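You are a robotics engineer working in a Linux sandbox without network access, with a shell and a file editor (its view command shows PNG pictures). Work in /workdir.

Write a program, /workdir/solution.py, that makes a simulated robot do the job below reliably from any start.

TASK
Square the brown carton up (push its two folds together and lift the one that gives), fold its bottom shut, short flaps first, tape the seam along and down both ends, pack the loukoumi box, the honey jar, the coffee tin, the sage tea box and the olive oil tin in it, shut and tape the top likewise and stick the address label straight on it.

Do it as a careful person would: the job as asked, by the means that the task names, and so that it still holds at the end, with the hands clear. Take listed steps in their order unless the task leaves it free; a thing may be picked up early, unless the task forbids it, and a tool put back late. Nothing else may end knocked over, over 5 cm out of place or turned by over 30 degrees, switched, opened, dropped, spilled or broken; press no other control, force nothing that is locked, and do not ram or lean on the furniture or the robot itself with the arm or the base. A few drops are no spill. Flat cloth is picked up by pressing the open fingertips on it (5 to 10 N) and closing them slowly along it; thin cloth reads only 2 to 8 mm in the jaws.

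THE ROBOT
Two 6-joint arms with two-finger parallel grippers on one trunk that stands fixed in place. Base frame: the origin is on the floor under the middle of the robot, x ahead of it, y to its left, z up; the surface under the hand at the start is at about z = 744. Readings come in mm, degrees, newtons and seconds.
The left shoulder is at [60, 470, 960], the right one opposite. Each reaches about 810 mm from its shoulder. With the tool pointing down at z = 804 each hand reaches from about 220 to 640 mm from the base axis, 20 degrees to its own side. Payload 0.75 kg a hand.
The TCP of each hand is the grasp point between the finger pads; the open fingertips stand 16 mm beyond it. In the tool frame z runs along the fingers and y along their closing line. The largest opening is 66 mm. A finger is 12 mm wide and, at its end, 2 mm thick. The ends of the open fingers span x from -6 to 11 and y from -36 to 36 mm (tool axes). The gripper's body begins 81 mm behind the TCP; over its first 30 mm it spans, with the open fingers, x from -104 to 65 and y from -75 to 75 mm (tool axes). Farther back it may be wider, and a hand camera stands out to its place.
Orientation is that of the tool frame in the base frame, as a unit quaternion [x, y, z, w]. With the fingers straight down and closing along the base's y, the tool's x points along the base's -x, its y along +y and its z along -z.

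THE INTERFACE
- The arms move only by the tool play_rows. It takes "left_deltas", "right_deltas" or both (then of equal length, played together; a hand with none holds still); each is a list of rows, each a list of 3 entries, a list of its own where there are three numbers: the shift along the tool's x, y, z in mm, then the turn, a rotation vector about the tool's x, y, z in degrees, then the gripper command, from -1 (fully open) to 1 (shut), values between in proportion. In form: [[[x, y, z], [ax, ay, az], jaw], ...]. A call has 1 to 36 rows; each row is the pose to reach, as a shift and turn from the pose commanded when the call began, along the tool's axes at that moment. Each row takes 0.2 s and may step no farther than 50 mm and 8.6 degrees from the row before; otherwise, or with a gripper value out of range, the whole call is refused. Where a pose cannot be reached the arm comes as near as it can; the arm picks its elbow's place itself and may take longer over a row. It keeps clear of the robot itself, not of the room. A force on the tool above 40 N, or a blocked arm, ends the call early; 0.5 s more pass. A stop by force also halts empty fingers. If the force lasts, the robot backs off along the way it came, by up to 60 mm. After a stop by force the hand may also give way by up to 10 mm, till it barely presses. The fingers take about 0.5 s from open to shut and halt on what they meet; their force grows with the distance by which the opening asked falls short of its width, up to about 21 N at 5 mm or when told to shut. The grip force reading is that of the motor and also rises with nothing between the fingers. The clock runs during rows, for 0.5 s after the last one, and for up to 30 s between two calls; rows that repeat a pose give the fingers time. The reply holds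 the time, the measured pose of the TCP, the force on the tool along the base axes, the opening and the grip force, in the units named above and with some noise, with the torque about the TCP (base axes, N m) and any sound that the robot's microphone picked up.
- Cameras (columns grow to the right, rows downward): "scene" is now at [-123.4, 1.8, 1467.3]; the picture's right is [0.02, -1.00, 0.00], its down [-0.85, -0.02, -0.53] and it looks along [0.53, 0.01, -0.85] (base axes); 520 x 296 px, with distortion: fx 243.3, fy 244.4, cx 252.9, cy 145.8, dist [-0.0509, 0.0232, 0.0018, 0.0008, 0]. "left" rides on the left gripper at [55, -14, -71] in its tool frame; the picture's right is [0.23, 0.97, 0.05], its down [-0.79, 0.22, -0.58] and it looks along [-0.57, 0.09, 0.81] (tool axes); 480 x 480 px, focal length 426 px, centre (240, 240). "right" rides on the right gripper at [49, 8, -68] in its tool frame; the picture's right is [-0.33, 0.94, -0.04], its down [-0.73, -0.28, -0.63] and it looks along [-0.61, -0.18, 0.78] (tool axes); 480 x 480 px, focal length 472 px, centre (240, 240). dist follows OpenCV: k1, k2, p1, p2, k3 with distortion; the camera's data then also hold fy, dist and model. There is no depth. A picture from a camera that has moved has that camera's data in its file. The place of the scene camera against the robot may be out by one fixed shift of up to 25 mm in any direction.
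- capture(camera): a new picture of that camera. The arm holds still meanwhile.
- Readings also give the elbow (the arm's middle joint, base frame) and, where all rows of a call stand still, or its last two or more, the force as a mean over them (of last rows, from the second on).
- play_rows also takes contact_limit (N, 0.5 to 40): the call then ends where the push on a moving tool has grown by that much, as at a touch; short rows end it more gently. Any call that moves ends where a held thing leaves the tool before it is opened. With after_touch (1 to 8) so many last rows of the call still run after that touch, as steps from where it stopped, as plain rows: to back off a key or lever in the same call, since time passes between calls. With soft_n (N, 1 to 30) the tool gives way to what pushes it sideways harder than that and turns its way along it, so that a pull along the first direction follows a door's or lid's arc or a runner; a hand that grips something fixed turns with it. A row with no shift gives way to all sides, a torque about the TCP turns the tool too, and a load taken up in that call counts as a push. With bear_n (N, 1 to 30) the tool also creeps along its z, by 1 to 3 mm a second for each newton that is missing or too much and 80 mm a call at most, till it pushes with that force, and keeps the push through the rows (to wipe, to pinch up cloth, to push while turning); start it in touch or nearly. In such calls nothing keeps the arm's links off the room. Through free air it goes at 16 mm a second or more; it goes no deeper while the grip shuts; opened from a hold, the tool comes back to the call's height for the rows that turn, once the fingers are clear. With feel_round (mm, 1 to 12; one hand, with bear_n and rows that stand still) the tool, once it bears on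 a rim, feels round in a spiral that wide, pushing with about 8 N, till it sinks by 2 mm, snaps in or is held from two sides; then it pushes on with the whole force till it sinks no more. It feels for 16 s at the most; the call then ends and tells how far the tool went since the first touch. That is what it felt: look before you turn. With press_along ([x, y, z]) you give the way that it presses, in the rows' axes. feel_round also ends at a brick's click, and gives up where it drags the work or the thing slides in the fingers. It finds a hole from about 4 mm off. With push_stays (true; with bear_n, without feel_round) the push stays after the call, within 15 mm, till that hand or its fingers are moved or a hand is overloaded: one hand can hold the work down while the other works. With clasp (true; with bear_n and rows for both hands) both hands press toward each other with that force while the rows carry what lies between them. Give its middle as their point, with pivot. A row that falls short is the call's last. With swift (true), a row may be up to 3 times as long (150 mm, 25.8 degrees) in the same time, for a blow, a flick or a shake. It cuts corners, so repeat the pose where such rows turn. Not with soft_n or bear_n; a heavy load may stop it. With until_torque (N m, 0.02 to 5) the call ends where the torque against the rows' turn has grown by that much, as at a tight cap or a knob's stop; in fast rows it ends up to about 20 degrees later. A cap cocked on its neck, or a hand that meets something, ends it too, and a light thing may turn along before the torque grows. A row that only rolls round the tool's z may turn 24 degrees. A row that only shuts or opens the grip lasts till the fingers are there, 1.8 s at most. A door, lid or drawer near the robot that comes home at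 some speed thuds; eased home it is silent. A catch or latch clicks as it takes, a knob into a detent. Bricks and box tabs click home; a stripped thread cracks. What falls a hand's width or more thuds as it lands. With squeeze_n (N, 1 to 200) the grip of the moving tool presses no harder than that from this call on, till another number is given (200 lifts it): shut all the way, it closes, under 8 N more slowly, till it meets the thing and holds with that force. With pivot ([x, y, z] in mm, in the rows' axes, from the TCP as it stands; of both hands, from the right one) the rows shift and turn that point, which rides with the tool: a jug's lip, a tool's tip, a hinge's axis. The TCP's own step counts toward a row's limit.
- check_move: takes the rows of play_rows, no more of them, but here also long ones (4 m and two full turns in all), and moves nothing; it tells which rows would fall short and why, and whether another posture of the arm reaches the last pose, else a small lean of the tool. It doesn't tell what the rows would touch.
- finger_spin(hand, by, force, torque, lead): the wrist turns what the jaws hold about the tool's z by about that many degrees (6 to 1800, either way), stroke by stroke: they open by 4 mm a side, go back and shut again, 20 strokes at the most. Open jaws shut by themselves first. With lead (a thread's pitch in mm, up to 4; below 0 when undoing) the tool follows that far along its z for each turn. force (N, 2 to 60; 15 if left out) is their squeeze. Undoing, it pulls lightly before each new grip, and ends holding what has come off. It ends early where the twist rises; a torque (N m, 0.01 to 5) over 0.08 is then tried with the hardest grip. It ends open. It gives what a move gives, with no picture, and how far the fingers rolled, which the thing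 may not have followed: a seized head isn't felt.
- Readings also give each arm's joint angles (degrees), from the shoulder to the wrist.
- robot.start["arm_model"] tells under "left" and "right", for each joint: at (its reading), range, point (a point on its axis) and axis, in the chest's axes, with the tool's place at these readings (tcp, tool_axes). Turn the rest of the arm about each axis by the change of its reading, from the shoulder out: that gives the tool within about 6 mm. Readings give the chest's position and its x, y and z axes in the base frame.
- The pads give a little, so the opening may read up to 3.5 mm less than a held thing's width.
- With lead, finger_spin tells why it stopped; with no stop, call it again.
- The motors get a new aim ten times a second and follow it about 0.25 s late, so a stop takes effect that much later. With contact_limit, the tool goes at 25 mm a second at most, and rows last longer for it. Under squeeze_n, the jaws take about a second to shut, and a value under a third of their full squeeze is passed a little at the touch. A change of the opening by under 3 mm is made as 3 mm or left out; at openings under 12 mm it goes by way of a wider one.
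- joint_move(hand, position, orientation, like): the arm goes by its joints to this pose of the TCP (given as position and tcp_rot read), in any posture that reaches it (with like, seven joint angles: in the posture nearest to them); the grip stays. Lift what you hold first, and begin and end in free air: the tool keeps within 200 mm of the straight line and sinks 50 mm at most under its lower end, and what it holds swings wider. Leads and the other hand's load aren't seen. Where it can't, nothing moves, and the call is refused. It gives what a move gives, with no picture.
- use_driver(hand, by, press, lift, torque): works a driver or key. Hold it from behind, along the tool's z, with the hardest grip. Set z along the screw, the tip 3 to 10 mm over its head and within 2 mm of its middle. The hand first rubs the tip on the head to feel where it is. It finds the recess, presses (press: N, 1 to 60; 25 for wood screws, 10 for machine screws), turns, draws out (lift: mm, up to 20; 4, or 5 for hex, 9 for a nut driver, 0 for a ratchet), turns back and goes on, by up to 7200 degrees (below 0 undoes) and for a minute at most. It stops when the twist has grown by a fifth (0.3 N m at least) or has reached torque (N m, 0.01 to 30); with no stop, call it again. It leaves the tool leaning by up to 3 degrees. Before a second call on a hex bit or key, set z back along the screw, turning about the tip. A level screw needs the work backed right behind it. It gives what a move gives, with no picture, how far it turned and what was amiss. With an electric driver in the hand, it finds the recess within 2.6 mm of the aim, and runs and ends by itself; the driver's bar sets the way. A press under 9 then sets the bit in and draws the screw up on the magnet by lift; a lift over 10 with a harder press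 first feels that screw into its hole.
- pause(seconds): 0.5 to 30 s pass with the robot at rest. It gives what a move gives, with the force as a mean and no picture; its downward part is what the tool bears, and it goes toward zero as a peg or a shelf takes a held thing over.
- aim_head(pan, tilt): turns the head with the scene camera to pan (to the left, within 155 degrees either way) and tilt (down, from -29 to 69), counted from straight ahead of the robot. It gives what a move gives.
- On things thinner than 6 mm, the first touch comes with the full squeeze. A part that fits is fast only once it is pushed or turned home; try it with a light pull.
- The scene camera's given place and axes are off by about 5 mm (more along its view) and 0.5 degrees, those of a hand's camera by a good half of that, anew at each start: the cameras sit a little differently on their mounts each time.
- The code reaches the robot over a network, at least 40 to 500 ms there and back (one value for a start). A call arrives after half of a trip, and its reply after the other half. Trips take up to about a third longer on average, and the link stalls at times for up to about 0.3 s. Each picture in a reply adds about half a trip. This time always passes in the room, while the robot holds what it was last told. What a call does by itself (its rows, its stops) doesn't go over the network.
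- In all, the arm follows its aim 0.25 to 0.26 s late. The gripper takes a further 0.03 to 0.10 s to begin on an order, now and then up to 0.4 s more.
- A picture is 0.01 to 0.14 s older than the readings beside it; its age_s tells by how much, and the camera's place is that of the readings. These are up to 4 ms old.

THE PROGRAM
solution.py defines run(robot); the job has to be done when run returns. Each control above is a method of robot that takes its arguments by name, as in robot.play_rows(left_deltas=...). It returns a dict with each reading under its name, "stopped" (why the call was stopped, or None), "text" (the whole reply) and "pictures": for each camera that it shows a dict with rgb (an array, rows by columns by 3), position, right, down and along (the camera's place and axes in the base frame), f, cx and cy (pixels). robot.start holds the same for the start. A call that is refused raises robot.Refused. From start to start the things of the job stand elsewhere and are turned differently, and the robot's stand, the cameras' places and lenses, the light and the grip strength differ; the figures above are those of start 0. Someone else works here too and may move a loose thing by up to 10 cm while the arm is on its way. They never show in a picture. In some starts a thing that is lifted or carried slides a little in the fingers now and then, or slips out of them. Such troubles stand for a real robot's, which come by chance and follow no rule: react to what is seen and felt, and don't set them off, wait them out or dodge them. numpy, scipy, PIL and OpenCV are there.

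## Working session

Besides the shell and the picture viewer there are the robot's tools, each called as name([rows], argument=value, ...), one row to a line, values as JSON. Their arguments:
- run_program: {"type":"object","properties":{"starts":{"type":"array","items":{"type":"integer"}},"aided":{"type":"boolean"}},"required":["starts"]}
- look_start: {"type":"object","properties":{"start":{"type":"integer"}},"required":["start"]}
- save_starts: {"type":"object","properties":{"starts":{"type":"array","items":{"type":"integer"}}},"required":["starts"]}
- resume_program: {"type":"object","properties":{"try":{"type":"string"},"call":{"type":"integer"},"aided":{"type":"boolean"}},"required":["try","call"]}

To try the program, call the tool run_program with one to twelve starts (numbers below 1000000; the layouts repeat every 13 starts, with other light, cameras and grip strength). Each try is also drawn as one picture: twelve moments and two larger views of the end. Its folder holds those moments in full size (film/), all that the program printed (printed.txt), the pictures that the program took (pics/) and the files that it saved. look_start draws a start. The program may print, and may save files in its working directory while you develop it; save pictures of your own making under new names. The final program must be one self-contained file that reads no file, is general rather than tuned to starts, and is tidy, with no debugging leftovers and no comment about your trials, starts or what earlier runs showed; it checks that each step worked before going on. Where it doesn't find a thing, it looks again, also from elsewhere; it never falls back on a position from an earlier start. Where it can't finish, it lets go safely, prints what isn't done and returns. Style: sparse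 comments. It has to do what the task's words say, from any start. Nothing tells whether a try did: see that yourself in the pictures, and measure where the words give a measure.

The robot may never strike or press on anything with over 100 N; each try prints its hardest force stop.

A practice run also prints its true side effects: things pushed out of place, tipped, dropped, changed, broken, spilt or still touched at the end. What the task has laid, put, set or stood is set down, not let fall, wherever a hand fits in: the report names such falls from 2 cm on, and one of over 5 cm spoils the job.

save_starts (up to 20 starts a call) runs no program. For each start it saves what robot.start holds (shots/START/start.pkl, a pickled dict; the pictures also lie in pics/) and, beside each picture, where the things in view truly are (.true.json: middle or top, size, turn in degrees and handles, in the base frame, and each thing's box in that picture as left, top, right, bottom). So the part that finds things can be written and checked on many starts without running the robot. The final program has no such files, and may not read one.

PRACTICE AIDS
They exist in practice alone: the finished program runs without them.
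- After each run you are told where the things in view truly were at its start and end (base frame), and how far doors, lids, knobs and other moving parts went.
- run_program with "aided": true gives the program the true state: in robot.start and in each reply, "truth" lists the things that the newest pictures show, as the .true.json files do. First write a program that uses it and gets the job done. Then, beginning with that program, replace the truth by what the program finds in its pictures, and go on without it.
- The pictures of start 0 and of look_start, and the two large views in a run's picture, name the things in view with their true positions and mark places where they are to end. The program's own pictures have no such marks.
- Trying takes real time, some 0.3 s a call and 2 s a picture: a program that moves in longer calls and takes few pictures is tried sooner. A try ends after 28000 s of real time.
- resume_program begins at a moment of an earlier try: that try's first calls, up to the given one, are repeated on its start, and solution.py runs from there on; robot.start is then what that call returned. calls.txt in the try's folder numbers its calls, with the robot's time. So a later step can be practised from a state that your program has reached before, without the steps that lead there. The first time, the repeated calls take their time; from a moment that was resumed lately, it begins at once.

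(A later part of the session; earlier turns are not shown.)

View /workdir/runs/073_start4/film.png

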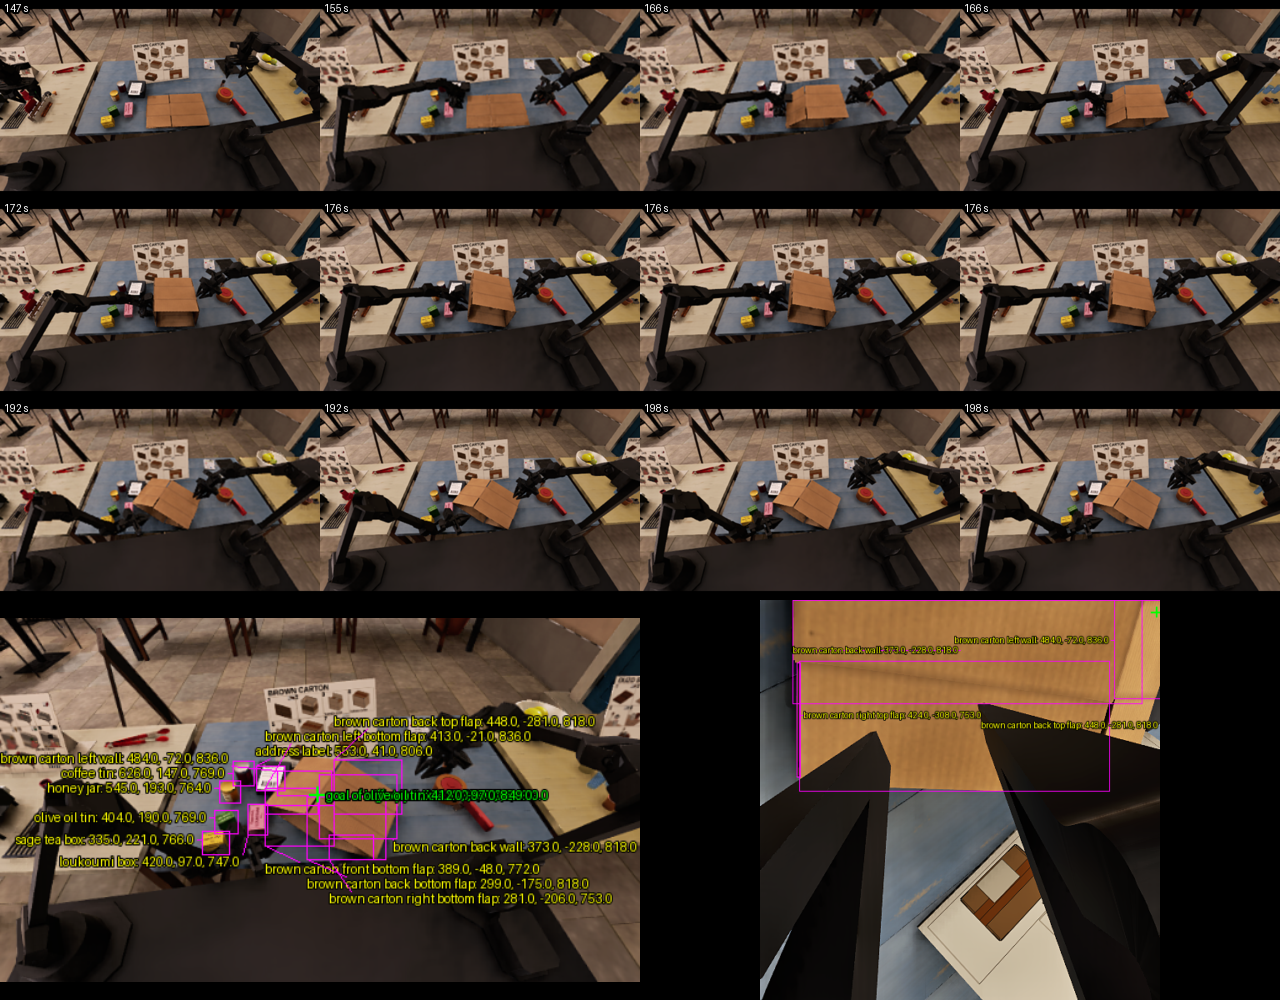

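```bash
cd /workdir && ./lg | sed -n 1,60p | cut -c1-170; ls old; cat src/dev.py
```

```text
== 61 unfold 0s
 chose l 0 of 1 score -1.8 gap 10.9 tilt 46 toward -96 [50 56 73 66 35 -98]
62 l p [381 4 846] e [-2.8 -1 1.6] [-0.4 -0.1 -0.2] q [49 39 76 24 51 -63] F [-8 9 2] w 43.9
 chose r 0 of 4 score -1.8 gap 16.7 tilt 35 toward 84 [7 -3 133 46 51 -17]
63 r p [335 -432 843] e [-0.1 0.5 -0.6] [-0.4 0.3 0.1] q [-16 7 137 43 54 -46] F [2 -1 4] w 43.9
64 l p [382 5 770] e [-1.9 0.1 -1.7] [-0.1 0.3 -0.1] q [49 47 77 27 43 -67] F [0 -2 4] w 43.9
64 r p [336 -433 771] e [1.4 -0.8 -0.2] [-0.1 -0.1 -0.2] q [-16 22 138 55 44 -63] F [-4 1 5] w 10.9
65 l p [387 -1 751] e [3.9 0.6 0.9] [-0.1 -0.2 0.1] q [49 50 74 27 42 -68] F [-9 10 4] w 43.9
65 r p [337 -433 750] e [0.8 -9.7 0.8] [-0.2 -0.1 -1.4] q [-16 27 137 60 41 -68] F [1 -11 7] w 11.2
66 l p [387 -3 750] e [3.6 -1 0.2] [-0 -0.5 -0.3] q [49 51 74 27 42 -68] F [-2 6 2] w 43.9
66 r p [340 -391 842] e [0.7 -1.3 0.3] [0 -0 -0.1] q [-7 7 138 48 50 -43] F [-0 -4 -6] w 10.6
67 pic scene
68 pic left
69 pic right
 C 69 (389 -198 786) y-96 t0 o38 H[0 -1 1 -2] 0.90/227 err (1 -2 0) y0.0 o-0 H[0 -1 1 -2]
70 l p [383 -63 751] e [7.4 2.6 -1.5] [-0.1 -0.8 0.2] q [49 56 73 68 34 -103] F [-6 13 5] w 43.9
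70 r p [347 -328 902] e [0.1 -5.4 -5.1] [-0.6 0.6 -0.6] q [6 -2 133 43 52 -20] F [-6 -7 4] w 24.1
71 pic scene
 spy 71 (391 -196 821) y-97 t2 o95 H[0 0 0 0] tips -116 -23 -85 | 126 -26 72 F -6 13 5 | -6 -7 4
72 l p [384 -19 821] e [2.7 2.2 -1.3] [0.2 0.1 0.5] q [45 42 85 65 38 -101] F [10 -9 -8] w 43.9
72 r p [345 -311 902] e [-3.3 -0.3 -5.3] [-0.5 0.8 0.2] q [10 -2 133 44 51 -18] F [-7 -3 1] w 24.4
73 pic scene
 spy 73 (391 -164 854) y-98 t18 o97 H[0 0 0 0] tips -111 -26 -83 | 125 -26 76 F 10 -9 -8 | -7 -3 1
74 pic scene
75 pic left
76 pic right
 C 76 (395 -158 815) y-98 t0 o79 H[5 -3 0 1] 0.30/278 0.55/277 err (4 6 -39) y-0.0 o-18 H[4 -3 0 1]
== 76 lock 29s
 chose l 16 of 256 score -3.5 gap 7.0 tilt 82 toward -70 [61 44 116 -10 -62 4]
77 l p [319 28 835] e [1.3 0.1 -0.1] [0.2 -0 0.1] q [53 40 125 -16 -67 1] F [2 -2 3] w 0.0
78 l p [299 -26 827] e [-0.6 -0.6 2.6] [-0.5 -0.1 -0.1] q [61 44 116 -9 -63 -0] F [4 -7 -9] w 0.0
79 pic scene
 spy 79 (423 -160 797) y-125 t19 o35 H[1 0 0 0] tips -37 -166 16 | 120 17 139 F 4 -7 -9 | -7 -2 1
80 l p [282 20 834] e [-0.8 -0.9 3.1] [-0.7 -0.1 -0.4] q [59 40 128 -10 -70 -1] F [2 -6 -11] w 0.0
80 r p [341 -374 982] e [-0.7 -1 -0.9] [0.1 0 0.1] q [-4 -12 127 36 71 -16] F [1 1 -6] w 24.4
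81 pic scene
82 pic left
83 pic right
83 TROUBLE see_carton the carton is not as expected
 C 83 (396 -152 816) y-98 t0 o83 H[5 -3 0 55] 0.12/369 0.23/448 err (-27 8 19) y26.8 o48 H[4 -3 0 55]
83 TROUBLE lock the carton is not as expected
FAIL run > main > new > lock > new > see_carton > expect <run_path>.Trouble: the carton is not as expected
cal
calib.py
carton.py
dev.py
dev0.py
dev_v2.py
kin.py
motion.py
plan.py


import pickle, json, os, time, traceback, glob
np.set_printoptions(precision=1, suppress=True, linewidth=190)
LOG = open("log.txt", "w")
REC, VIEWS, TRUTH, STATES, SEEN = [], [], {}, {}, []
DEV = dict(n=0, moved=0, off=None, t0=time.time())
DRY = os.getcwd().startswith("/tmp/dry")
def log(*a): print(*a, file=LOG, flush=True)
def ff(a): return " ".join("%.0f" % k for k in np.atleast_1d(a)).replace("-0", "0")
_call, _look, _check = Rig.call, Sight.look, Rig.check
def dev_call(self, name, **kw):
    DEV["n"] += 1
    r = _call(self, name, **kw)
    for t in r.get("truth", []) if name == "capture" else []:
        TRUTH[t["name"]] = dict(t, n=DEV["n"])
    if name != "capture":
        DEV["moved"] = DEV["n"]
        REC.append(dict(n=DEV["n"], f=name, kw=kw, r={k: v for k, v in r.items() if k not in ("truth", "text")}))
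        if r.get("stopped") or r.get("heard"): log(DEV["n"], "  !!", r.get("stopped") or "", r.get("heard") or "")
    return r
def dev_check(self, reply, arms):
    for a in arms:
        log(DEV["n"], a.name[0], "p", a.p.round(), "e", a.p - a.aim.p, logm(a.R @ a.aim.R.T), "q", a.q.round(), "F", a.force.round(), "w", a.width)
        REC[-1][a.name] = dict(q=a.q, true_q=a.true_q, aim_q=a.aim_q, sent=a.sent, p=a.p, R=a.R, aim=(a.aim.p, a.aim.R, a.aim.push), trail=a.trail)
    _check(self, reply, arms)
def fresh(): return {k: t for k, t in TRUTH.items() if t["n"] >= DEV["moved"]}
def dev_look(self, arm=None):
    v = _look(self, arm)
    v.n, v.truth = DEV["n"], fresh()
    VIEWS.append(dict(vars(v), tones=None, maps={}))
    log(DEV["n"], "pic", arm.name if arm else "scene")
    return v
Rig.call, Sight.look, Rig.check = dev_call, dev_look, dev_check
NAMES = dict(front=FRONT, right=RIGHT, back=BACK, left=LEFT)
def true_carton(guess, truth=None):
    pts, flaps, opening = {}, {}, None
    for k, t in (truth or fresh()).items():
        w = k.split()
        if w[1:2] != ["carton"] or w[-1] == "inside": continue
        key = FRONT if len(w) == 2 else NAMES[w[2]] if w[3] == "wall" else (NAMES[w[2]], HEAD if w[3] == "bottom" else FOOT)
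        pts[key] = mine(t["centre"])
        if isinstance(key, tuple): flaps[key] = t["now"]
        elif key: opening = 180 - t["now"] if key == BACK else t["now"]
    if len(pts) < 3 or opening is None: return None
    B = Carton(np.zeros(3), np.eye(3), opening).but(flaps).boards()
    m, w = np.array([B[k].p for k in pts]), np.array(list(pts.values()))
    R = Rotation.align_vectors(w - w.mean(0), m - m.mean(0))[0].as_matrix()
    c = Carton(w.mean(0) - R @ m.mean(0), R, opening, {k: flaps.get(k, np.nan) for k in guess.flaps})
    return max([c, c.half_turned(), c.upended(), c.upended().half_turned()], key=lambda k: np.trace(k.R.T @ guess.R))
def mine(p):
    return vec(*p) if DEV["off"] is None else DEV["off"][0] @ p + DEV["off"][1]
def tell(c):
    if c is None: return "-"
    return f"({ff(c.middle)}) y{c.yaw:.0f} t{np.degrees(np.arccos(min(1, abs(c.R[2]).max()))):.0f} o{c.opening:.0f} H[{ff([c.flaps[w,HEAD] for w in range(4)])}]"
def diff(c, t):
    if t is None: return ""
    return f"({ff(c.middle - t.middle)}) y{c.yaw - t.yaw:.1f} o{c.opening - t.opening:.0f} H[{ff([c.flaps[w,HEAD] - t.flaps[w,HEAD] for w in range(4)])}]"
_fit = fit
def fit(models, *a, **k):
    _fit(models, *a, **k); DEV["match"] = DEV.get("match", []) + ["%.2f/%d" % (models[0].match, models[0].tries)]
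def state(g): return pickle.dumps(({k: v for k, v in vars(g).items() if k != "robot"}, DEV["off"]))
def real(g): return not isinstance(g, Rehearsal)
def wrapped(cls, name, after=None, keep=False):
    old = getattr(cls, name)
    def new(g, *a, **k):
        if not real(g): return old(g, *a, **k)
        n = DEV["n"]
        if keep:
            STATES.setdefault(n, state(g)); log(f"== {n} {name} {' '.join(x if isinstance(x, str) else ff(x) for x in a if isinstance(x, (str, int, float, np.ndarray)))} {time.time() - DEV['t0']:.0f}s")
        else: SEEN.append((name, n, state(g))); DEV["match"] = []
        r = None
        try:
            r = old(g, *a, **k); return r
        except Trouble as e:
            log(DEV["n"], "  TROUBLE", name, e); raise
        finally:
            if after: after(g, r, *a)
    setattr(cls, name, new)
def ms(): m = DEV["match"]; return " ".join(m[:1] + sorted(m[1:])[-1:])
def after_survey(g, r):
    k = [k for k in g.things if k in TRUTH]
    if len(k) > 2:
        m, w = np.array([TRUTH[n]["centre"] for n in k]), np.array([g.things[n].p for n in k])
        R = turn_z(logm(Rotation.align_vectors((w - w.mean(0)) * [1, 1, 0], (m - m.mean(0)) * [1, 1, 0])[0].as_matrix())[2])
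        DEV["off"] = R, w.mean(0) - R @ m.mean(0); log("   found", len(k), "off", ff((w - m).mean(0)), "worst", ff(np.abs(w - m @ R.T - DEV["off"][1]).max(0)), "C", diff(g.carton, true_carton(g.carton, TRUTH)))
def after_carton(g, r, *a): log("   C", DEV["n"], tell(g.carton), ms(), "err", diff(g.carton, true_carton(g.carton)))
def after_thing(g, r, name):
    t = fresh().get(name); log("   T", DEV["n"], name, r and ff(r.p), ms(), t and r and "err " + ff(r.p - mine(t["centre"])) + " tilt %s" % t["tilt"])
def after_confirm(g, r, arm, th):
    t = fresh().get(th.name); log("   conf", DEV["n"], r is not None and ff(r), ms(), t and "true " + ff(mine(t["centre"]) - th.p))
def true_roller(g):
    t = fresh().get(GUN)
    if not t: return None
    R = g.right; c, h = R.R.T @ (mine(t['centre']) - R.p), R.R.T @ (mine(t['handles'][0]) - R.p)
    u = unit((c - h) * [1, 0, 1]); G = np.column_stack([u, Y, np.cross(u, Y)])
    return h - G @ vec(-96, -16.5, 29) + G @ ROLLER
def after_gun(g, r):
    t = true_roller(g); log("   G", DEV["n"], ff(g.gun[0] + g.gun[1] @ ROLLER), ms(), t is not None and "true " + ff(t))
def spy(g):
    if DRY or not TRUTH or not SPY: return
    g.look(); k = true_carton(g.carton); s = tell(k); t = fresh().get(GUN)
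    if g.gun and k and t:
        cc, h = mine(t['centre']), mine(t['handles'][0]); a, n = k.R[:, 0], k.R[:, 2]
        r = rot(n, -18.3) @ unit(cc - h) * 236.5 + h - k.middle - 64.5 * Z; u = rot(n, -10) @ unit(cc - h)
        s += ' roller s %.0f z %.0f o %.0f lean %.0f' % (r @ a, r[2], r @ n, np.degrees(np.arctan2(-u @ a, -u[2])))
    elif k: s += " tips " + " | ".join(ff((a.tip - k.middle) @ k.R) for a in g.arms)
    log("   spy", DEV["n"], s, "F", ff(g.left.force), "|", ff(g.right.force))
def inside(g, *a):
    c = true_carton(g.carton) or g.carton
    log("   in", *[f"{k[:3]}({ff(((mine(t['centre']) - c.middle) @ c.R)[[0, 2]])}) y{wrap(t['yaw'] - c.yaw, 180):.0f} t{t['tilt']:.0f} z{t['foot_top_z'][0] - g.table:.0f}" for k, t in fresh().items() if k in GOODS and norm(t["centre"] - c.middle) < 150])
Job.spy, SPY = spy, True
if DRY:
    expect = lambda h, w: h or w.startswith(("missed", "the ")) or (_ for _ in ()).throw(Trouble(w))
    for k in ("see_carton", "see_thing", "see_gun", "confirm"): setattr(Sight, k, getattr(Rehearsal, k))
    Sight.survey = lambda g: (vars(g).update(pickle.load(open(f"/workdir/cal/g{os.environ['ST']}.pkl", "rb"))), [g.park(a) for a in g.arms])
else:
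    for k, f in dict(see_carton=after_carton, see_thing=after_thing, confirm=after_confirm, see_gun=after_gun).items(): wrapped(Sight, k, f)
for k, f in dict(survey=after_survey, drag=None, unfold=None, lock=None, stand_up=None, lay_over=None, slide=None, pack=inside, bring_near=None, make_room=inside, crease_short_flaps=None,
                 fold_long_flaps=None, lay_strip=None, take_label=None, lay_label=None, seek=None).items(): wrapped(Job, k, f, True)
_choose, _travel = Planner.choose, Planner.travel
def dev_choose(self, arm, options, *a, **k):
    w, q = _choose(self, arm, options, *a, **k); z = w[-1].R[:, 2]
    if real(self): DEV[tuple(q[0])] = ("   chose", arm.name[0], options.index(w), "of", len(options), "score %.1f gap %.1f" % self.rating, "tilt %.0f toward %.0f" % (np.degrees(np.arccos(min(1, -z[2]))), heading(z)), q[-1].round())
    return w, q
def dev_travel(self, arm, goal, *a, **k):
    if tuple(goal) in DEV: log(*DEV.pop(tuple(goal)))
    _travel(self, arm, goal, *a, **k)
Planner.choose, Planner.travel = dev_choose, dev_travel
import sys, types
for _k in (Arm, Way, Box, Carton, Thing, Cameras):
    _k.__module__ = "off"; setattr(sys.modules.setdefault("off", types.ModuleType("off")), _k.__name__, _k)
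def restore(robot, run, call):
    d = glob.glob(f"/workdir/runs/{run}")[0]; g = Job.__new__(Job)
    STATES.update({k: v for k, v in pickle.load(open(d + "/states.pkl", "rb")).items() if k <= call})
    v, DEV["off"] = pickle.loads(STATES[call]); vars(g).update(v, robot=robot); DEV["n"] = DEV["moved"] = call
    for a in g.arms:
        if DRY: robot.put(a.name, *a.sent, np.insert(a.q, 2, 0).tolist())
        else: a.read(robot.start)
    TRUTH["x"] = dict(n=-1)
    return g
def run(robot):
    try:
        g = main(robot)
        STATES[DEV["n"]] = state(g); log(f"== {DEV['n']} end {time.time() - DEV['t0']:.0f}s")
    except Exception:
        e = traceback.format_exc().split("\n"); log("FAIL " + " > ".join(l.split(" in ")[-1] for l in e if l.startswith("  File")), e[-2])
    for k, v in dict(rec=REC, views=VIEWS, states=STATES, seen=SEEN).items(): pickle.dump(v, open(k + ".pkl", "wb"))
```

```bash
cd /workdir && cat src/turn.py src/shut.py src/tape.py src/job.py
```

```text
# ---------------------------------------------------------------- moving the carton

class Handling(Squaring):
    def stand_up(self, spot, yaw):
        """Takes the lying carton by its upper flap and stands it on its foot."""
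        c, arm = self.carton, self.right
        crease, along, way, out = c.flap(BACK, HEAD)
        start, goal = c.middle, vec(*spot[:2], self.table + c.stand - 1)

        def turn(t):
            return turn_z(t * wrap(yaw - c.yaw)) @ rot(c.R[:, 0], -90 * t)

        def carried(w, t, high=True):
            at = start + t * (goal - start)
            return Way((vec(*at[:2], self.table + 170) if high else at) + turn(t) @ (w.p - start), turn(t) @ w.R)

        options, costs = [], []
        for s, slant, flip in product((0, 25, -25), range(-10, 61, 10), (1, -1)):
            w = tip_at(crease + s * along + 45 * way, frame(rot(Z, slant) @ -way, y=flip * out))
            down = carried(w, 1, False)
            options.append([back(w, 60, 18), back(w, 20, 15), w, *[carried(w, t) for t in np.linspace(0, 1, 7)], down, back(down, 75)])
            costs.append(0.05 * abs(s) + 0.03 * abs(slant - 25))
        ways = self.approach(arm, options, [c.boxes()] + [[]] * 11, OPEN, costs=np.array(costs))
        self.move(arm, *ways[:2], step=12)
        self.jaws(arm, SHUT, 4)
        self.move(arm, *ways[2:-2], step=14, turn=4)
        self.move(arm, ways[-2], step=7)
        self.jaws(arm, jaw_for(40))
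        self.move(arm, ways[-1])
        self.carton = c.moved(goal + Z, turn(1))
        self.see_carton()

    def lay_over(self):
        """Clasps the end walls with the fingertips and lays the carton on its side, its foot toward the robot."""
        c = self.carton
        a, n, turn = c.R[:, 0], c.R[:, 2], rot(c.R[:, 0], -90)
        steps = [(0, 40, 145, 0), (0, 12, 131.5, 0), (0, 0, 131.5, 0), (0, 0, 131.5, 11),
                 *[(t, 0, 172, 11) for t in np.linspace(0, 1, 5)], (1, 0, 83, 11), (1, 0, 84, 0), (1, 40, 110, 0)]

        def way(arm, roll, t, out, height, push):
            inward, M = -c.wall(LEFT if arm is self.left else RIGHT)[2], rot(a, -90 * t)
            R = rot(np.cross(Z, inward), 5) @ M @ leaning(90, heading(inward), roll)
            at = vec(*c.middle[:2], self.table + height) + M @ (-(124 + out) * inward - 48 * n + 18 * Z)
            return Way(at - R @ vec(2, 0, TIP), R, jaw_for(24), push * M @ inward)

        paths = {arm: self.approach(arm, [[way(arm, roll, *s) for s in steps] for roll in range(0, 360, 15)],
                                    [c.boxes()] + [[]] * (len(steps) - 1), jaw_for(24)) for arm in self.arms}
        self.move_both(paths, step=8, turn=5)
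        self.carton = c.moved(vec(*c.middle[:2], self.table + 84), turn).upended()
        self.see_carton()

    def plan_slide(self, hold, shift, by):
        """Paths on which the open hands clasp the carton by opposite walls or corners and move it."""
        c, plans, merit = self.carton, {}, 0.15 * abs(by) + 3 * len(hold)
        steps = [(0, 35, 65, 0), (0, 25, 0, 0), (0, 0, 0, 0), (0, 0, 0, 7), *[(t, 0, 0, 7) for t in np.linspace(0, 1, 5)],
                 (1, 0, 0, 7), (1, 0, 0, 0), (1, 25, 0, 0), (1, 35, 65, 0)]
        slants = ((0, 0), (0, 40), (-10, 20), (10, 20), (-22, 0), (22, 0)) if len(hold) == 2 else ((0, 0),)
        leans = [(tilt, roll, *slant) for tilt, roll, slant in product((3, 14, 25, 40, 55, 68), (0, 180), slants)]
        costs = np.array([0.1 * abs(skew) + 0.06 * follow for _, _, skew, follow in leans])
        stages = [c.moved(c.middle + t * shift, turn_z(t * by)) for t, *_ in steps]
        for arm, walls in zip(self.arms, (hold, [(wall + 2) % 4 for wall in hold])):
            outward = sum(c.wall(wall)[2] for wall in walls)
            edge = sum(c.wall(wall)[0] - c.middle for wall in walls) + BOARD * outward

            def way(tilt, roll, skew, follow, t, out, up, push):
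                M, skew = turn_z(t * by), skew + np.clip(by, -follow, follow) * (0.5 - t)
                inward, out = M @ unit(-outward), out + 6 * cosd(tilt) + max(0, 0.6 * (19 - tilt))
                at = c.middle + t * shift + M @ edge + 33 * (len(hold) - 1) * turn_z(-skew) @ inward - out * inward
                return tip_at(at + (up + 22 - 0.3 * tilt) * Z, leaning(tilt, heading(inward) + skew, roll), OPEN,
                              -push * M @ unit(edge))

            boxes = [stage.boxes(*walls, *product(walls, (HEAD, FOOT)), depth=65) for stage in stages]
            plans[arm] = self.choose(arm, [[way(*lean, *s) for s in steps] for lean in leans], boxes, 66, costs,
                                     room=8, mate=False)
            merit += self.rating[0]
        return merit, by, plans

    def slide(self, spot, by):
        """Moves the carton to the spot and turns it by as much of the angle as the hands can in one go."""
        c = self.carton
        shift = vec(*(spot - c.middle)[:2], 0)
        found = []
        holds = [[wall, (wall + 1) % 4][:n] for wall in range(4) for n in (1, 2)]
        for turn, hold in product(np.sign(by) * np.arange(min(abs(by), 90), min(abs(by), 10) - 0.1, -10), holds):
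            askew = wrap(heading(sum(c.wall(wall)[2] for wall in hold)) + turn / 2 - 112)
            if abs(askew) + abs(turn) / 2 < 30 + 20 * len(hold):
                with suppress(Trouble):
                    found.append(self.plan_slide(hold, shift, turn))
        expect(found, "no way to move the carton")
        _, turn, plans = max(found, key=lambda f: f[0] + 3 * (f[1] == by))
        self.move_both(self.start_both(plans, c.boxes(), OPEN), step=12)
        c = c.moved(c.middle + shift, turn_z(turn))
        self.carton = c.half_turned() if c.R[1, 0] > 0 else c
        return turn + wrap(self.see_carton().yaw - c.yaw, 180)

    def place(self, spot, by):
        """Turns the standing carton by this angle and brings it to the spot."""
        for _ in range(8):
            if abs(by) < 4 and norm((spot - self.carton.middle)[:2]) < 12:
                return
            by -= self.slide(spot, by)
        raise Trouble("the carton does not get to its place")


# ---------------------------------------------------------------- shutting

def pliers(c, wall, flip, splay, angle, roll, gape, push, inset=48, rise=0, dip=8):
    """One finger lies on a short flap, inset from a long wall; as the hand rolls, the other draws that wall's flap in."""
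    crease, _, way, out = c.flap(RIGHT, HEAD, angle)
    inward, outside = -c.R[:, 0], c.wall(wall)[2]
    at = crease + (80 - inset) * np.sign(c.across @ outside) * c.across + 45 * way + 2 * out + rise * Z
    R = frame(inward, x=flip * Z)
    outer = np.sign(R[:, 1] @ outside)
    edge = unit(R @ vec(.35 * flip, splay * outer, 1))
    R = rot(np.cross(edge, inward), np.degrees(np.arccos(edge @ inward))) @ R
    R = rot(np.cross(Z, inward), dip) @ rot(np.cross(outside, Z), roll) @ R
    return Way(at - R @ vec(2 - 6 * flip, -outer * (gape / 2 + 2), TIP), R, jaw_for(gape), -push * Z)


class Shutting(Packing):
    def crease_short_flaps(self):
        c, to, paths, mate = self.carton, 100, {}, False
        angles = {wall: np.r_[c.flaps[wall, HEAD] - 25, np.linspace(c.flaps[wall, HEAD], to, 7)] for wall in (LEFT, RIGHT)}
        for arm, wall in zip(self.arms, angles):
            def on(angle, tilt, skew, roll):
                crease, _, way, out = c.flap(wall, HEAD, angle)
                R = leaning(tilt + max(0, 60 - angle) / 4, heading(-c.wall(wall)[2]) + skew, roll)
                return tip_at(crease + 58 * way + 3 * out, R, push=-max(0, angle - 20) / 20 * out)

            options = [[on(angle, *lean) for angle in angles[wall]]
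                       for lean in product((30, 42, 55, 65), range(-45, 46, 15), range(0, 360, 45))]
            boxes = [c.but({(w, HEAD): f[max(k, 1)] for w, f in angles.items()}).boxes((wall, HEAD), depth=30)
                     for k in range(8)]
            paths[arm] = self.choose(arm, options, boxes, 0, mate=mate, least=-3)
            mate = paths[arm][1], 0
        self.start_both(paths, c.boxes(), SHUT)
        self.move_both({arm: ways[1:] + ways[::-1] for arm, (ways, _) in paths.items()}, step=9)
        self.carton = c.but({(wall, HEAD): 54 for wall in angles})
        self.see_carton()

    def press_flap(self, wall, along, out, angles, push):
        """Plans for the left fingertips to come down on a flap."""
        c = self.carton

        def on(angle, R):
            crease, side, way, normal = c.flap(wall, HEAD, angle)
            return tip_at(crease + along * side + out * way + 2 * normal, R, SHUT,
                          -push * np.clip((angle - 50) / 48 if wall == LEFT else angle - 89, 0, 1) * Z)

        options = [[on(angle, leaning(tilt, c.yaw + skew, roll)) for angle in angles]
                   for tilt, skew, roll in product((35, 45, 55, 64), range(-45, 61, 15), range(0, 360, 45))]
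        least = c.flaps[wall, HEAD]
        boxes = [c.but({(wall, HEAD): max(angle, least)}).boxes((wall, HEAD), depth=45) for angle in angles]
        swept = [c.but({(BACK if wall == LEFT else FRONT, HEAD): angle}).boards() for angle in (30, 60, 85)]
        boxes[-1] += [boards[BACK if wall == LEFT else FRONT, HEAD] for boards in swept]
        return options, boxes

    def fold_long_flap(self, wall):
        """The left hand keeps down what is folded, the right one draws the flap in."""
        c, arm = self.carton, self.right
        angles = np.linspace(min(c.flaps[LEFT, HEAD], c.flaps[RIGHT, HEAD]) - 25, 98, 6)
        press = [(f, 10, 66, 12 * max(0, k - 2) / 3, 48, 0, 8 + 0.3 * (98 - f)) for k, f in enumerate(angles)]
        fold = [(98, *s) for s in ((50, 66, 14), (85, 66, 14), (88, 48, 14), (88, 32, 14), (88, 32, 14), (70, 32, 7, 58, 4),
                                   (45, 42, 5, 84, 10, 15), (20, 62, 5, 112, 13, 25), (0, 66, 10, 118, 8, 33))]
        kinds = list(product((1, -1), (0.4, 0.25, 0.1)))
        options = [[pliers(c, wall, *kind, *s) for s in press + fold] for kind in kinds]
        ways = self.approach(arm, [[back(ways[0], 55)] + ways for ways in options], [c.boxes()] + [[]] * 15, OPEN,
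                             costs=np.array([10 * (0.4 - splay) for _, splay in kinds]))
        self.move(arm, ways[0], step=9, free=True)
        paths = {arm: ways[1:6]}
        if wall == BACK:
            paths[self.left] = self.approach(self.left, *self.press_flap(LEFT, 38, 45, angles, 11), SHUT, room=8, least=-3)
        self.move_both(paths, step=8)
        self.spy()
        self.move(arm, *ways[6:], step=6, turn=5)
        self.spy()
        self.carton = c.but({(w, HEAD): 90 for w in (LEFT, RIGHT, wall)})

    def fold_long_flaps(self):
        arm = self.left
        self.fold_long_flap(BACK)
        self.move(arm, back(arm.aim, 0, 25), step=10)
        self.move(arm, *self.approach(arm, *self.press_flap(BACK, 80, 48, (55, 80, 90), 12), room=8, least=-3), step=8)
        self.move(self.right, back(self.right.aim, 0, 20), back(self.right.aim, 70, 20), step=14)
        self.fold_long_flap(FRONT)
        self.move_both({arm: [back(arm.aim, 0, 20), back(arm.aim, 20, 85)] for arm in self.arms}, step=12)
        self.carton = self.carton.but({(wall, HEAD): 86 if wall % 2 else 52 for wall in range(4)})
        self.see_carton()


# ---------------------------------------------------------------- taping

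# In the gun's own axes: toward the nose, toward the roll's side and up, from the table under its middle.
HANDLE, ROLLER = vec(-92, -16.5, 29), vec(138, -52, 29)


class Taping(Shutting):
    def gun_path(self, inward, first, swing):
        """From the gun's place up till it hangs from the jaws; it turns in them while its nose rests on the table."""
        home = self.things[GUN]
        nose = vec(*home.p[:2], self.table) + turn_z(home.yaw) @ (HANDLE + 200 * X)
        near = inward * unit((shoulder("right") - home.p) * [1, 1, 0])
        steps = ((85, 0, first, 0), (40, 0, first, 0), (0, 0, first, 0), (80, 0, (first + 45) / 2, swing / 2),
                 (156, 0, 45, swing), (206, .4, 28, swing), (246, 1, 0, swing))
        return [Way(nose - 200 * turn_z(home.yaw + turn)[:, 0] + up * Z + share * near, leaning(tilt, home.yaw + turn))
                for up, share, tilt, turn in steps]

    def take_gun(self):
        arm = self.right
        self.see_thing(GUN)
        lying = self.room.pop(GUN)
        kinds = grid((0, 50, 100, 160, -50), (45, 35, 25, 12, 0), (0, 20, -20))
        self.gun_ways, q = self.choose(arm, [self.gun_path(*kind) for kind in kinds], self.carton.boxes(), 66,
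                                       np.abs(kinds - [0, 45, 0]) @ [0.02, 0.05, 0.15])
        self.travel(arm, q[0], self.carton.boxes() + lying, OPEN)
        self.move(arm, self.gun_ways[1], step=12, free=True)
        self.move(arm, self.gun_ways[2], step=10)
        self.grasp(arm, "tape gun", 22, 5)
        arm.load, arm.load_at = 2.0, vec(-40, 16, 40)
        self.move(arm, *self.gun_ways[3:5], step=8)
        arm.load, arm.load_at = 3.5, vec(0, 16, 125)
        self.move(arm, *self.gun_ways[5:], step=12)
        R = turn_y(5) @ np.column_stack([Z, Y, -X])
        self.gun = -R @ HANDLE, R
        self.see_gun()

    def gun_way(self, roller, lean, toward, push=NO_PUSH):
        """The roller at this place, its axis level, the handle leaning toward a heading."""
        p, R = self.gun
        go = turn_z(toward)[:, 0]
        axis = np.cross(Z, go)
        tool = rot(axis, lean) @ np.column_stack([-Z, -go, axis]) @ R.T
        self.right.push_at = p + R @ ROLLER
        return Way(roller - tool @ self.right.push_at, tool, push=push)

    def swing_gun(self, *goals):
        p, R = self.gun
        aim, ways = self.right.aim, []
        nose, _, axis = (aim.R @ R).T
        go = unit(np.cross(axis, Z))
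        now = np.r_[aim.p + aim.R @ (p + R @ ROLLER), np.degrees(np.arctan2(-nose @ go, -nose[2])), heading(go)]
        for goal in goals:
            goal = np.r_[goal[0], goal[1], now[4] + wrap(goal[2] - now[4])]
            ways += [self.gun_way(g[:3], g[3], g[4]) for g in np.linspace(now, goal, 6)[1:]]
            now = goal
        self.move(self.right, *ways, step=18, turn=4, free=True)

    def put_gun_back(self):
        arm, ways = self.right, self.gun_ways
        self.move(arm, ways[6], ways[5], back(ways[4], 0, 15), step=14, turn=4)
        arm.load, arm.load_at = 2.0, vec(-40, 16, 40)
        self.move(arm, ways[3], back(ways[2], 0, 2), step=8)
        arm.load, arm.push_at, self.gun = 0.0, np.zeros(3), None
        self.jaws(arm, OPEN)
        self.move(arm, back(ways[2], 0, 100))
        self.see_thing(GUN)

    def hold_seam(self):
        c, arm = self.carton, self.left
        at = c.middle + 55 * Z - 95 * c.R[:, 0]
        options = [[tip_at(at + up * Z, leaning(tilt, c.yaw + skew, roll), push=-push * Z)
                    for up, push in ((80, 0), (40, 0), (0, 4), (0, 12))]
                   for tilt, skew, roll in product((45, 60, 68), (0, 15, 25), (0, 180))]
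        shut = c.but({(wall, HEAD): 90 for wall in range(4)})
        self.move(arm, *self.approach(arm, options, [c.boxes(), [], [], touched(shut.boxes(), 60)], OPEN, least=-2), step=8)
        self.carton = shut

    def lay_strip(self):
        """Tape from beyond the seam's middle to its right end and down that wall."""
        self.take_gun()
        self.hold_seam()
        c = self.see_carton()
        a, top = c.R[:, 0], c.middle + 64.5 * Z
        self.swing_gun((top + 230 * a + 30 * Z, 30, c.yaw), (top - 40 * a + 35 * Z, 38, c.yaw))
        self.see_gun()

        def roll(*steps):
            self.move(self.right, *[self.gun_way(top + s * a + z * Z, lean, c.yaw, -down * Z - against * a)
                                    for s, z, lean, down, against in steps], step=6, turn=4)
            self.spy()

        roll((-40, 4, 38, 0, 0), (-40, 0, 38, 8, 0), (122, 0, 35, 8, 0))
        roll((128, -1, 52, 4, 1), (137, -6, 72, 1, 1), (139, -16, 80, 0, 0), (134, -14, 80, 0, 7), (134, -64, 80, 0, 7))
        roll((160, -64, 75, 0, 0), (175, -64, 30, 0, 0), (235, -45, 15, 0, 0))
        self.move(self.left, back(self.left.aim, 0, 15), back(self.left.aim, 40, 80))
        self.put_gun_back()
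        self.see_carton()


class Job(Labelling):
    def best_place(self, places, steps, fair):
        """Of these cartons, each with a cost, the one at which the steps can be done best."""
        best = -np.inf, None
        for cost, c in sorted(places, key=lambda place: place[0])[:70]:
            if best[0] > fair - cost:
                break
            with suppress(Trouble):
                rehearsal = Rehearsal(self, c)
                steps(rehearsal)
                best = max(best, (rehearsal.merit - cost, c), key=lambda b: b[0])
        self.rating = best
        return best[1]

    def free_slide(self, goal):
        """Whether the carton can be slid there without meeting anything."""
        c = self.carton
        rim = np.vstack([b.p + (grid((-1, -.5, 0, .5, 1), (-1, 0, 1), [0]) * b.half) @ b.R.T for b in c.boxes()]) - c.middle
        path = np.array([c.middle + t * (goal.middle - c.middle) + rim @ turn_z(t * wrap(goal.yaw - c.yaw)).T
                         for t in np.linspace(0, 1, 5)])
        gaps = np.array([distance(path, [b]).min(1) for b in self.obstacles()])
        return (gaps >= np.minimum(gaps[:, :1] - 1, 18)).all()

    def place_for_squaring(self):
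        c, places = self.carton, []
        for dx, dy, yaw in product(range(-140, 141, 35), range(-140, 141, 35), (c.yaw, -82, -92, -102)):
            k = c.moved(c.middle + vec(dx, dy, 0), turn_z(yaw - c.yaw))
            stretch = norm(k.p - 120 * k.R[:, 0] - shoulder("left"))
            if stretch < 720 and all(self.table_at(k.p + k.R @ vec(s, -55, 0)) > 8 for s in (-130, 80, 290)) and self.free_slide(k):
                away = np.hypot(dx, dy) + 3 * abs(yaw - c.yaw)
                places.append((1.5 * (away > 0) + 0.015 * away + 0.05 * max(stretch - 640, 0) + 0.1 * abs(yaw + 92), k))
        return self.best_place(places, lambda job: (job.unfold(), job.lock()), -13)


class Rehearsal(Job):
    """Plans the steps without moving, to rate a place for the carton."""

    def __init__(self, job, carton):
        vars(self).update(vars(job), carton=carton, room=dict(job.room), things=dict(job.things), merit=0.0, ratings={})
        self.left, self.right = self.arms = copy(job.left), copy(job.right)
        for arm in self.arms:
            self.travel(arm, arm.solve(vec(330, 480 * arm.side, 1040), DOWN))

    def choose(self, *args, **how):
        ways, q = super().choose(*args, **how)
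        self.ratings[tuple(q[0])] = self.rating[0]
        return ways, q

    def travel(self, arm, goal, boxes=(), jaw=None, pace=1.0):
        self.merit += self.ratings.get(tuple(goal), 0)
        _, _, p, R = chain(arm.name, goal)
        self.play({arm: [(Way(p + arm.trim[6:9], R, arm.aim.jaw if jaw is None else jaw), goal, arm.trail, (p, R))]}, {})

    def play(self, rows, options):
        for arm, r in rows.items():
            arm.aim, arm.aim_q, arm.trail, arm.sent = r[-1]
            arm.p, arm.R, arm.width = arm.aim.p, arm.aim.R, 33 * (1 - arm.aim.jaw)

    def grasp(self, arm, *args):
        self.jaws(arm, SHUT)

    def see_carton(self, *args, **how):
        return self.carton

    def see_thing(self, name):
        return self.note(self.things[name])

    def confirm(self, arm, thing):
        return np.zeros(3)

    def see_gun(self):
        pass

    spy = see_gun
```

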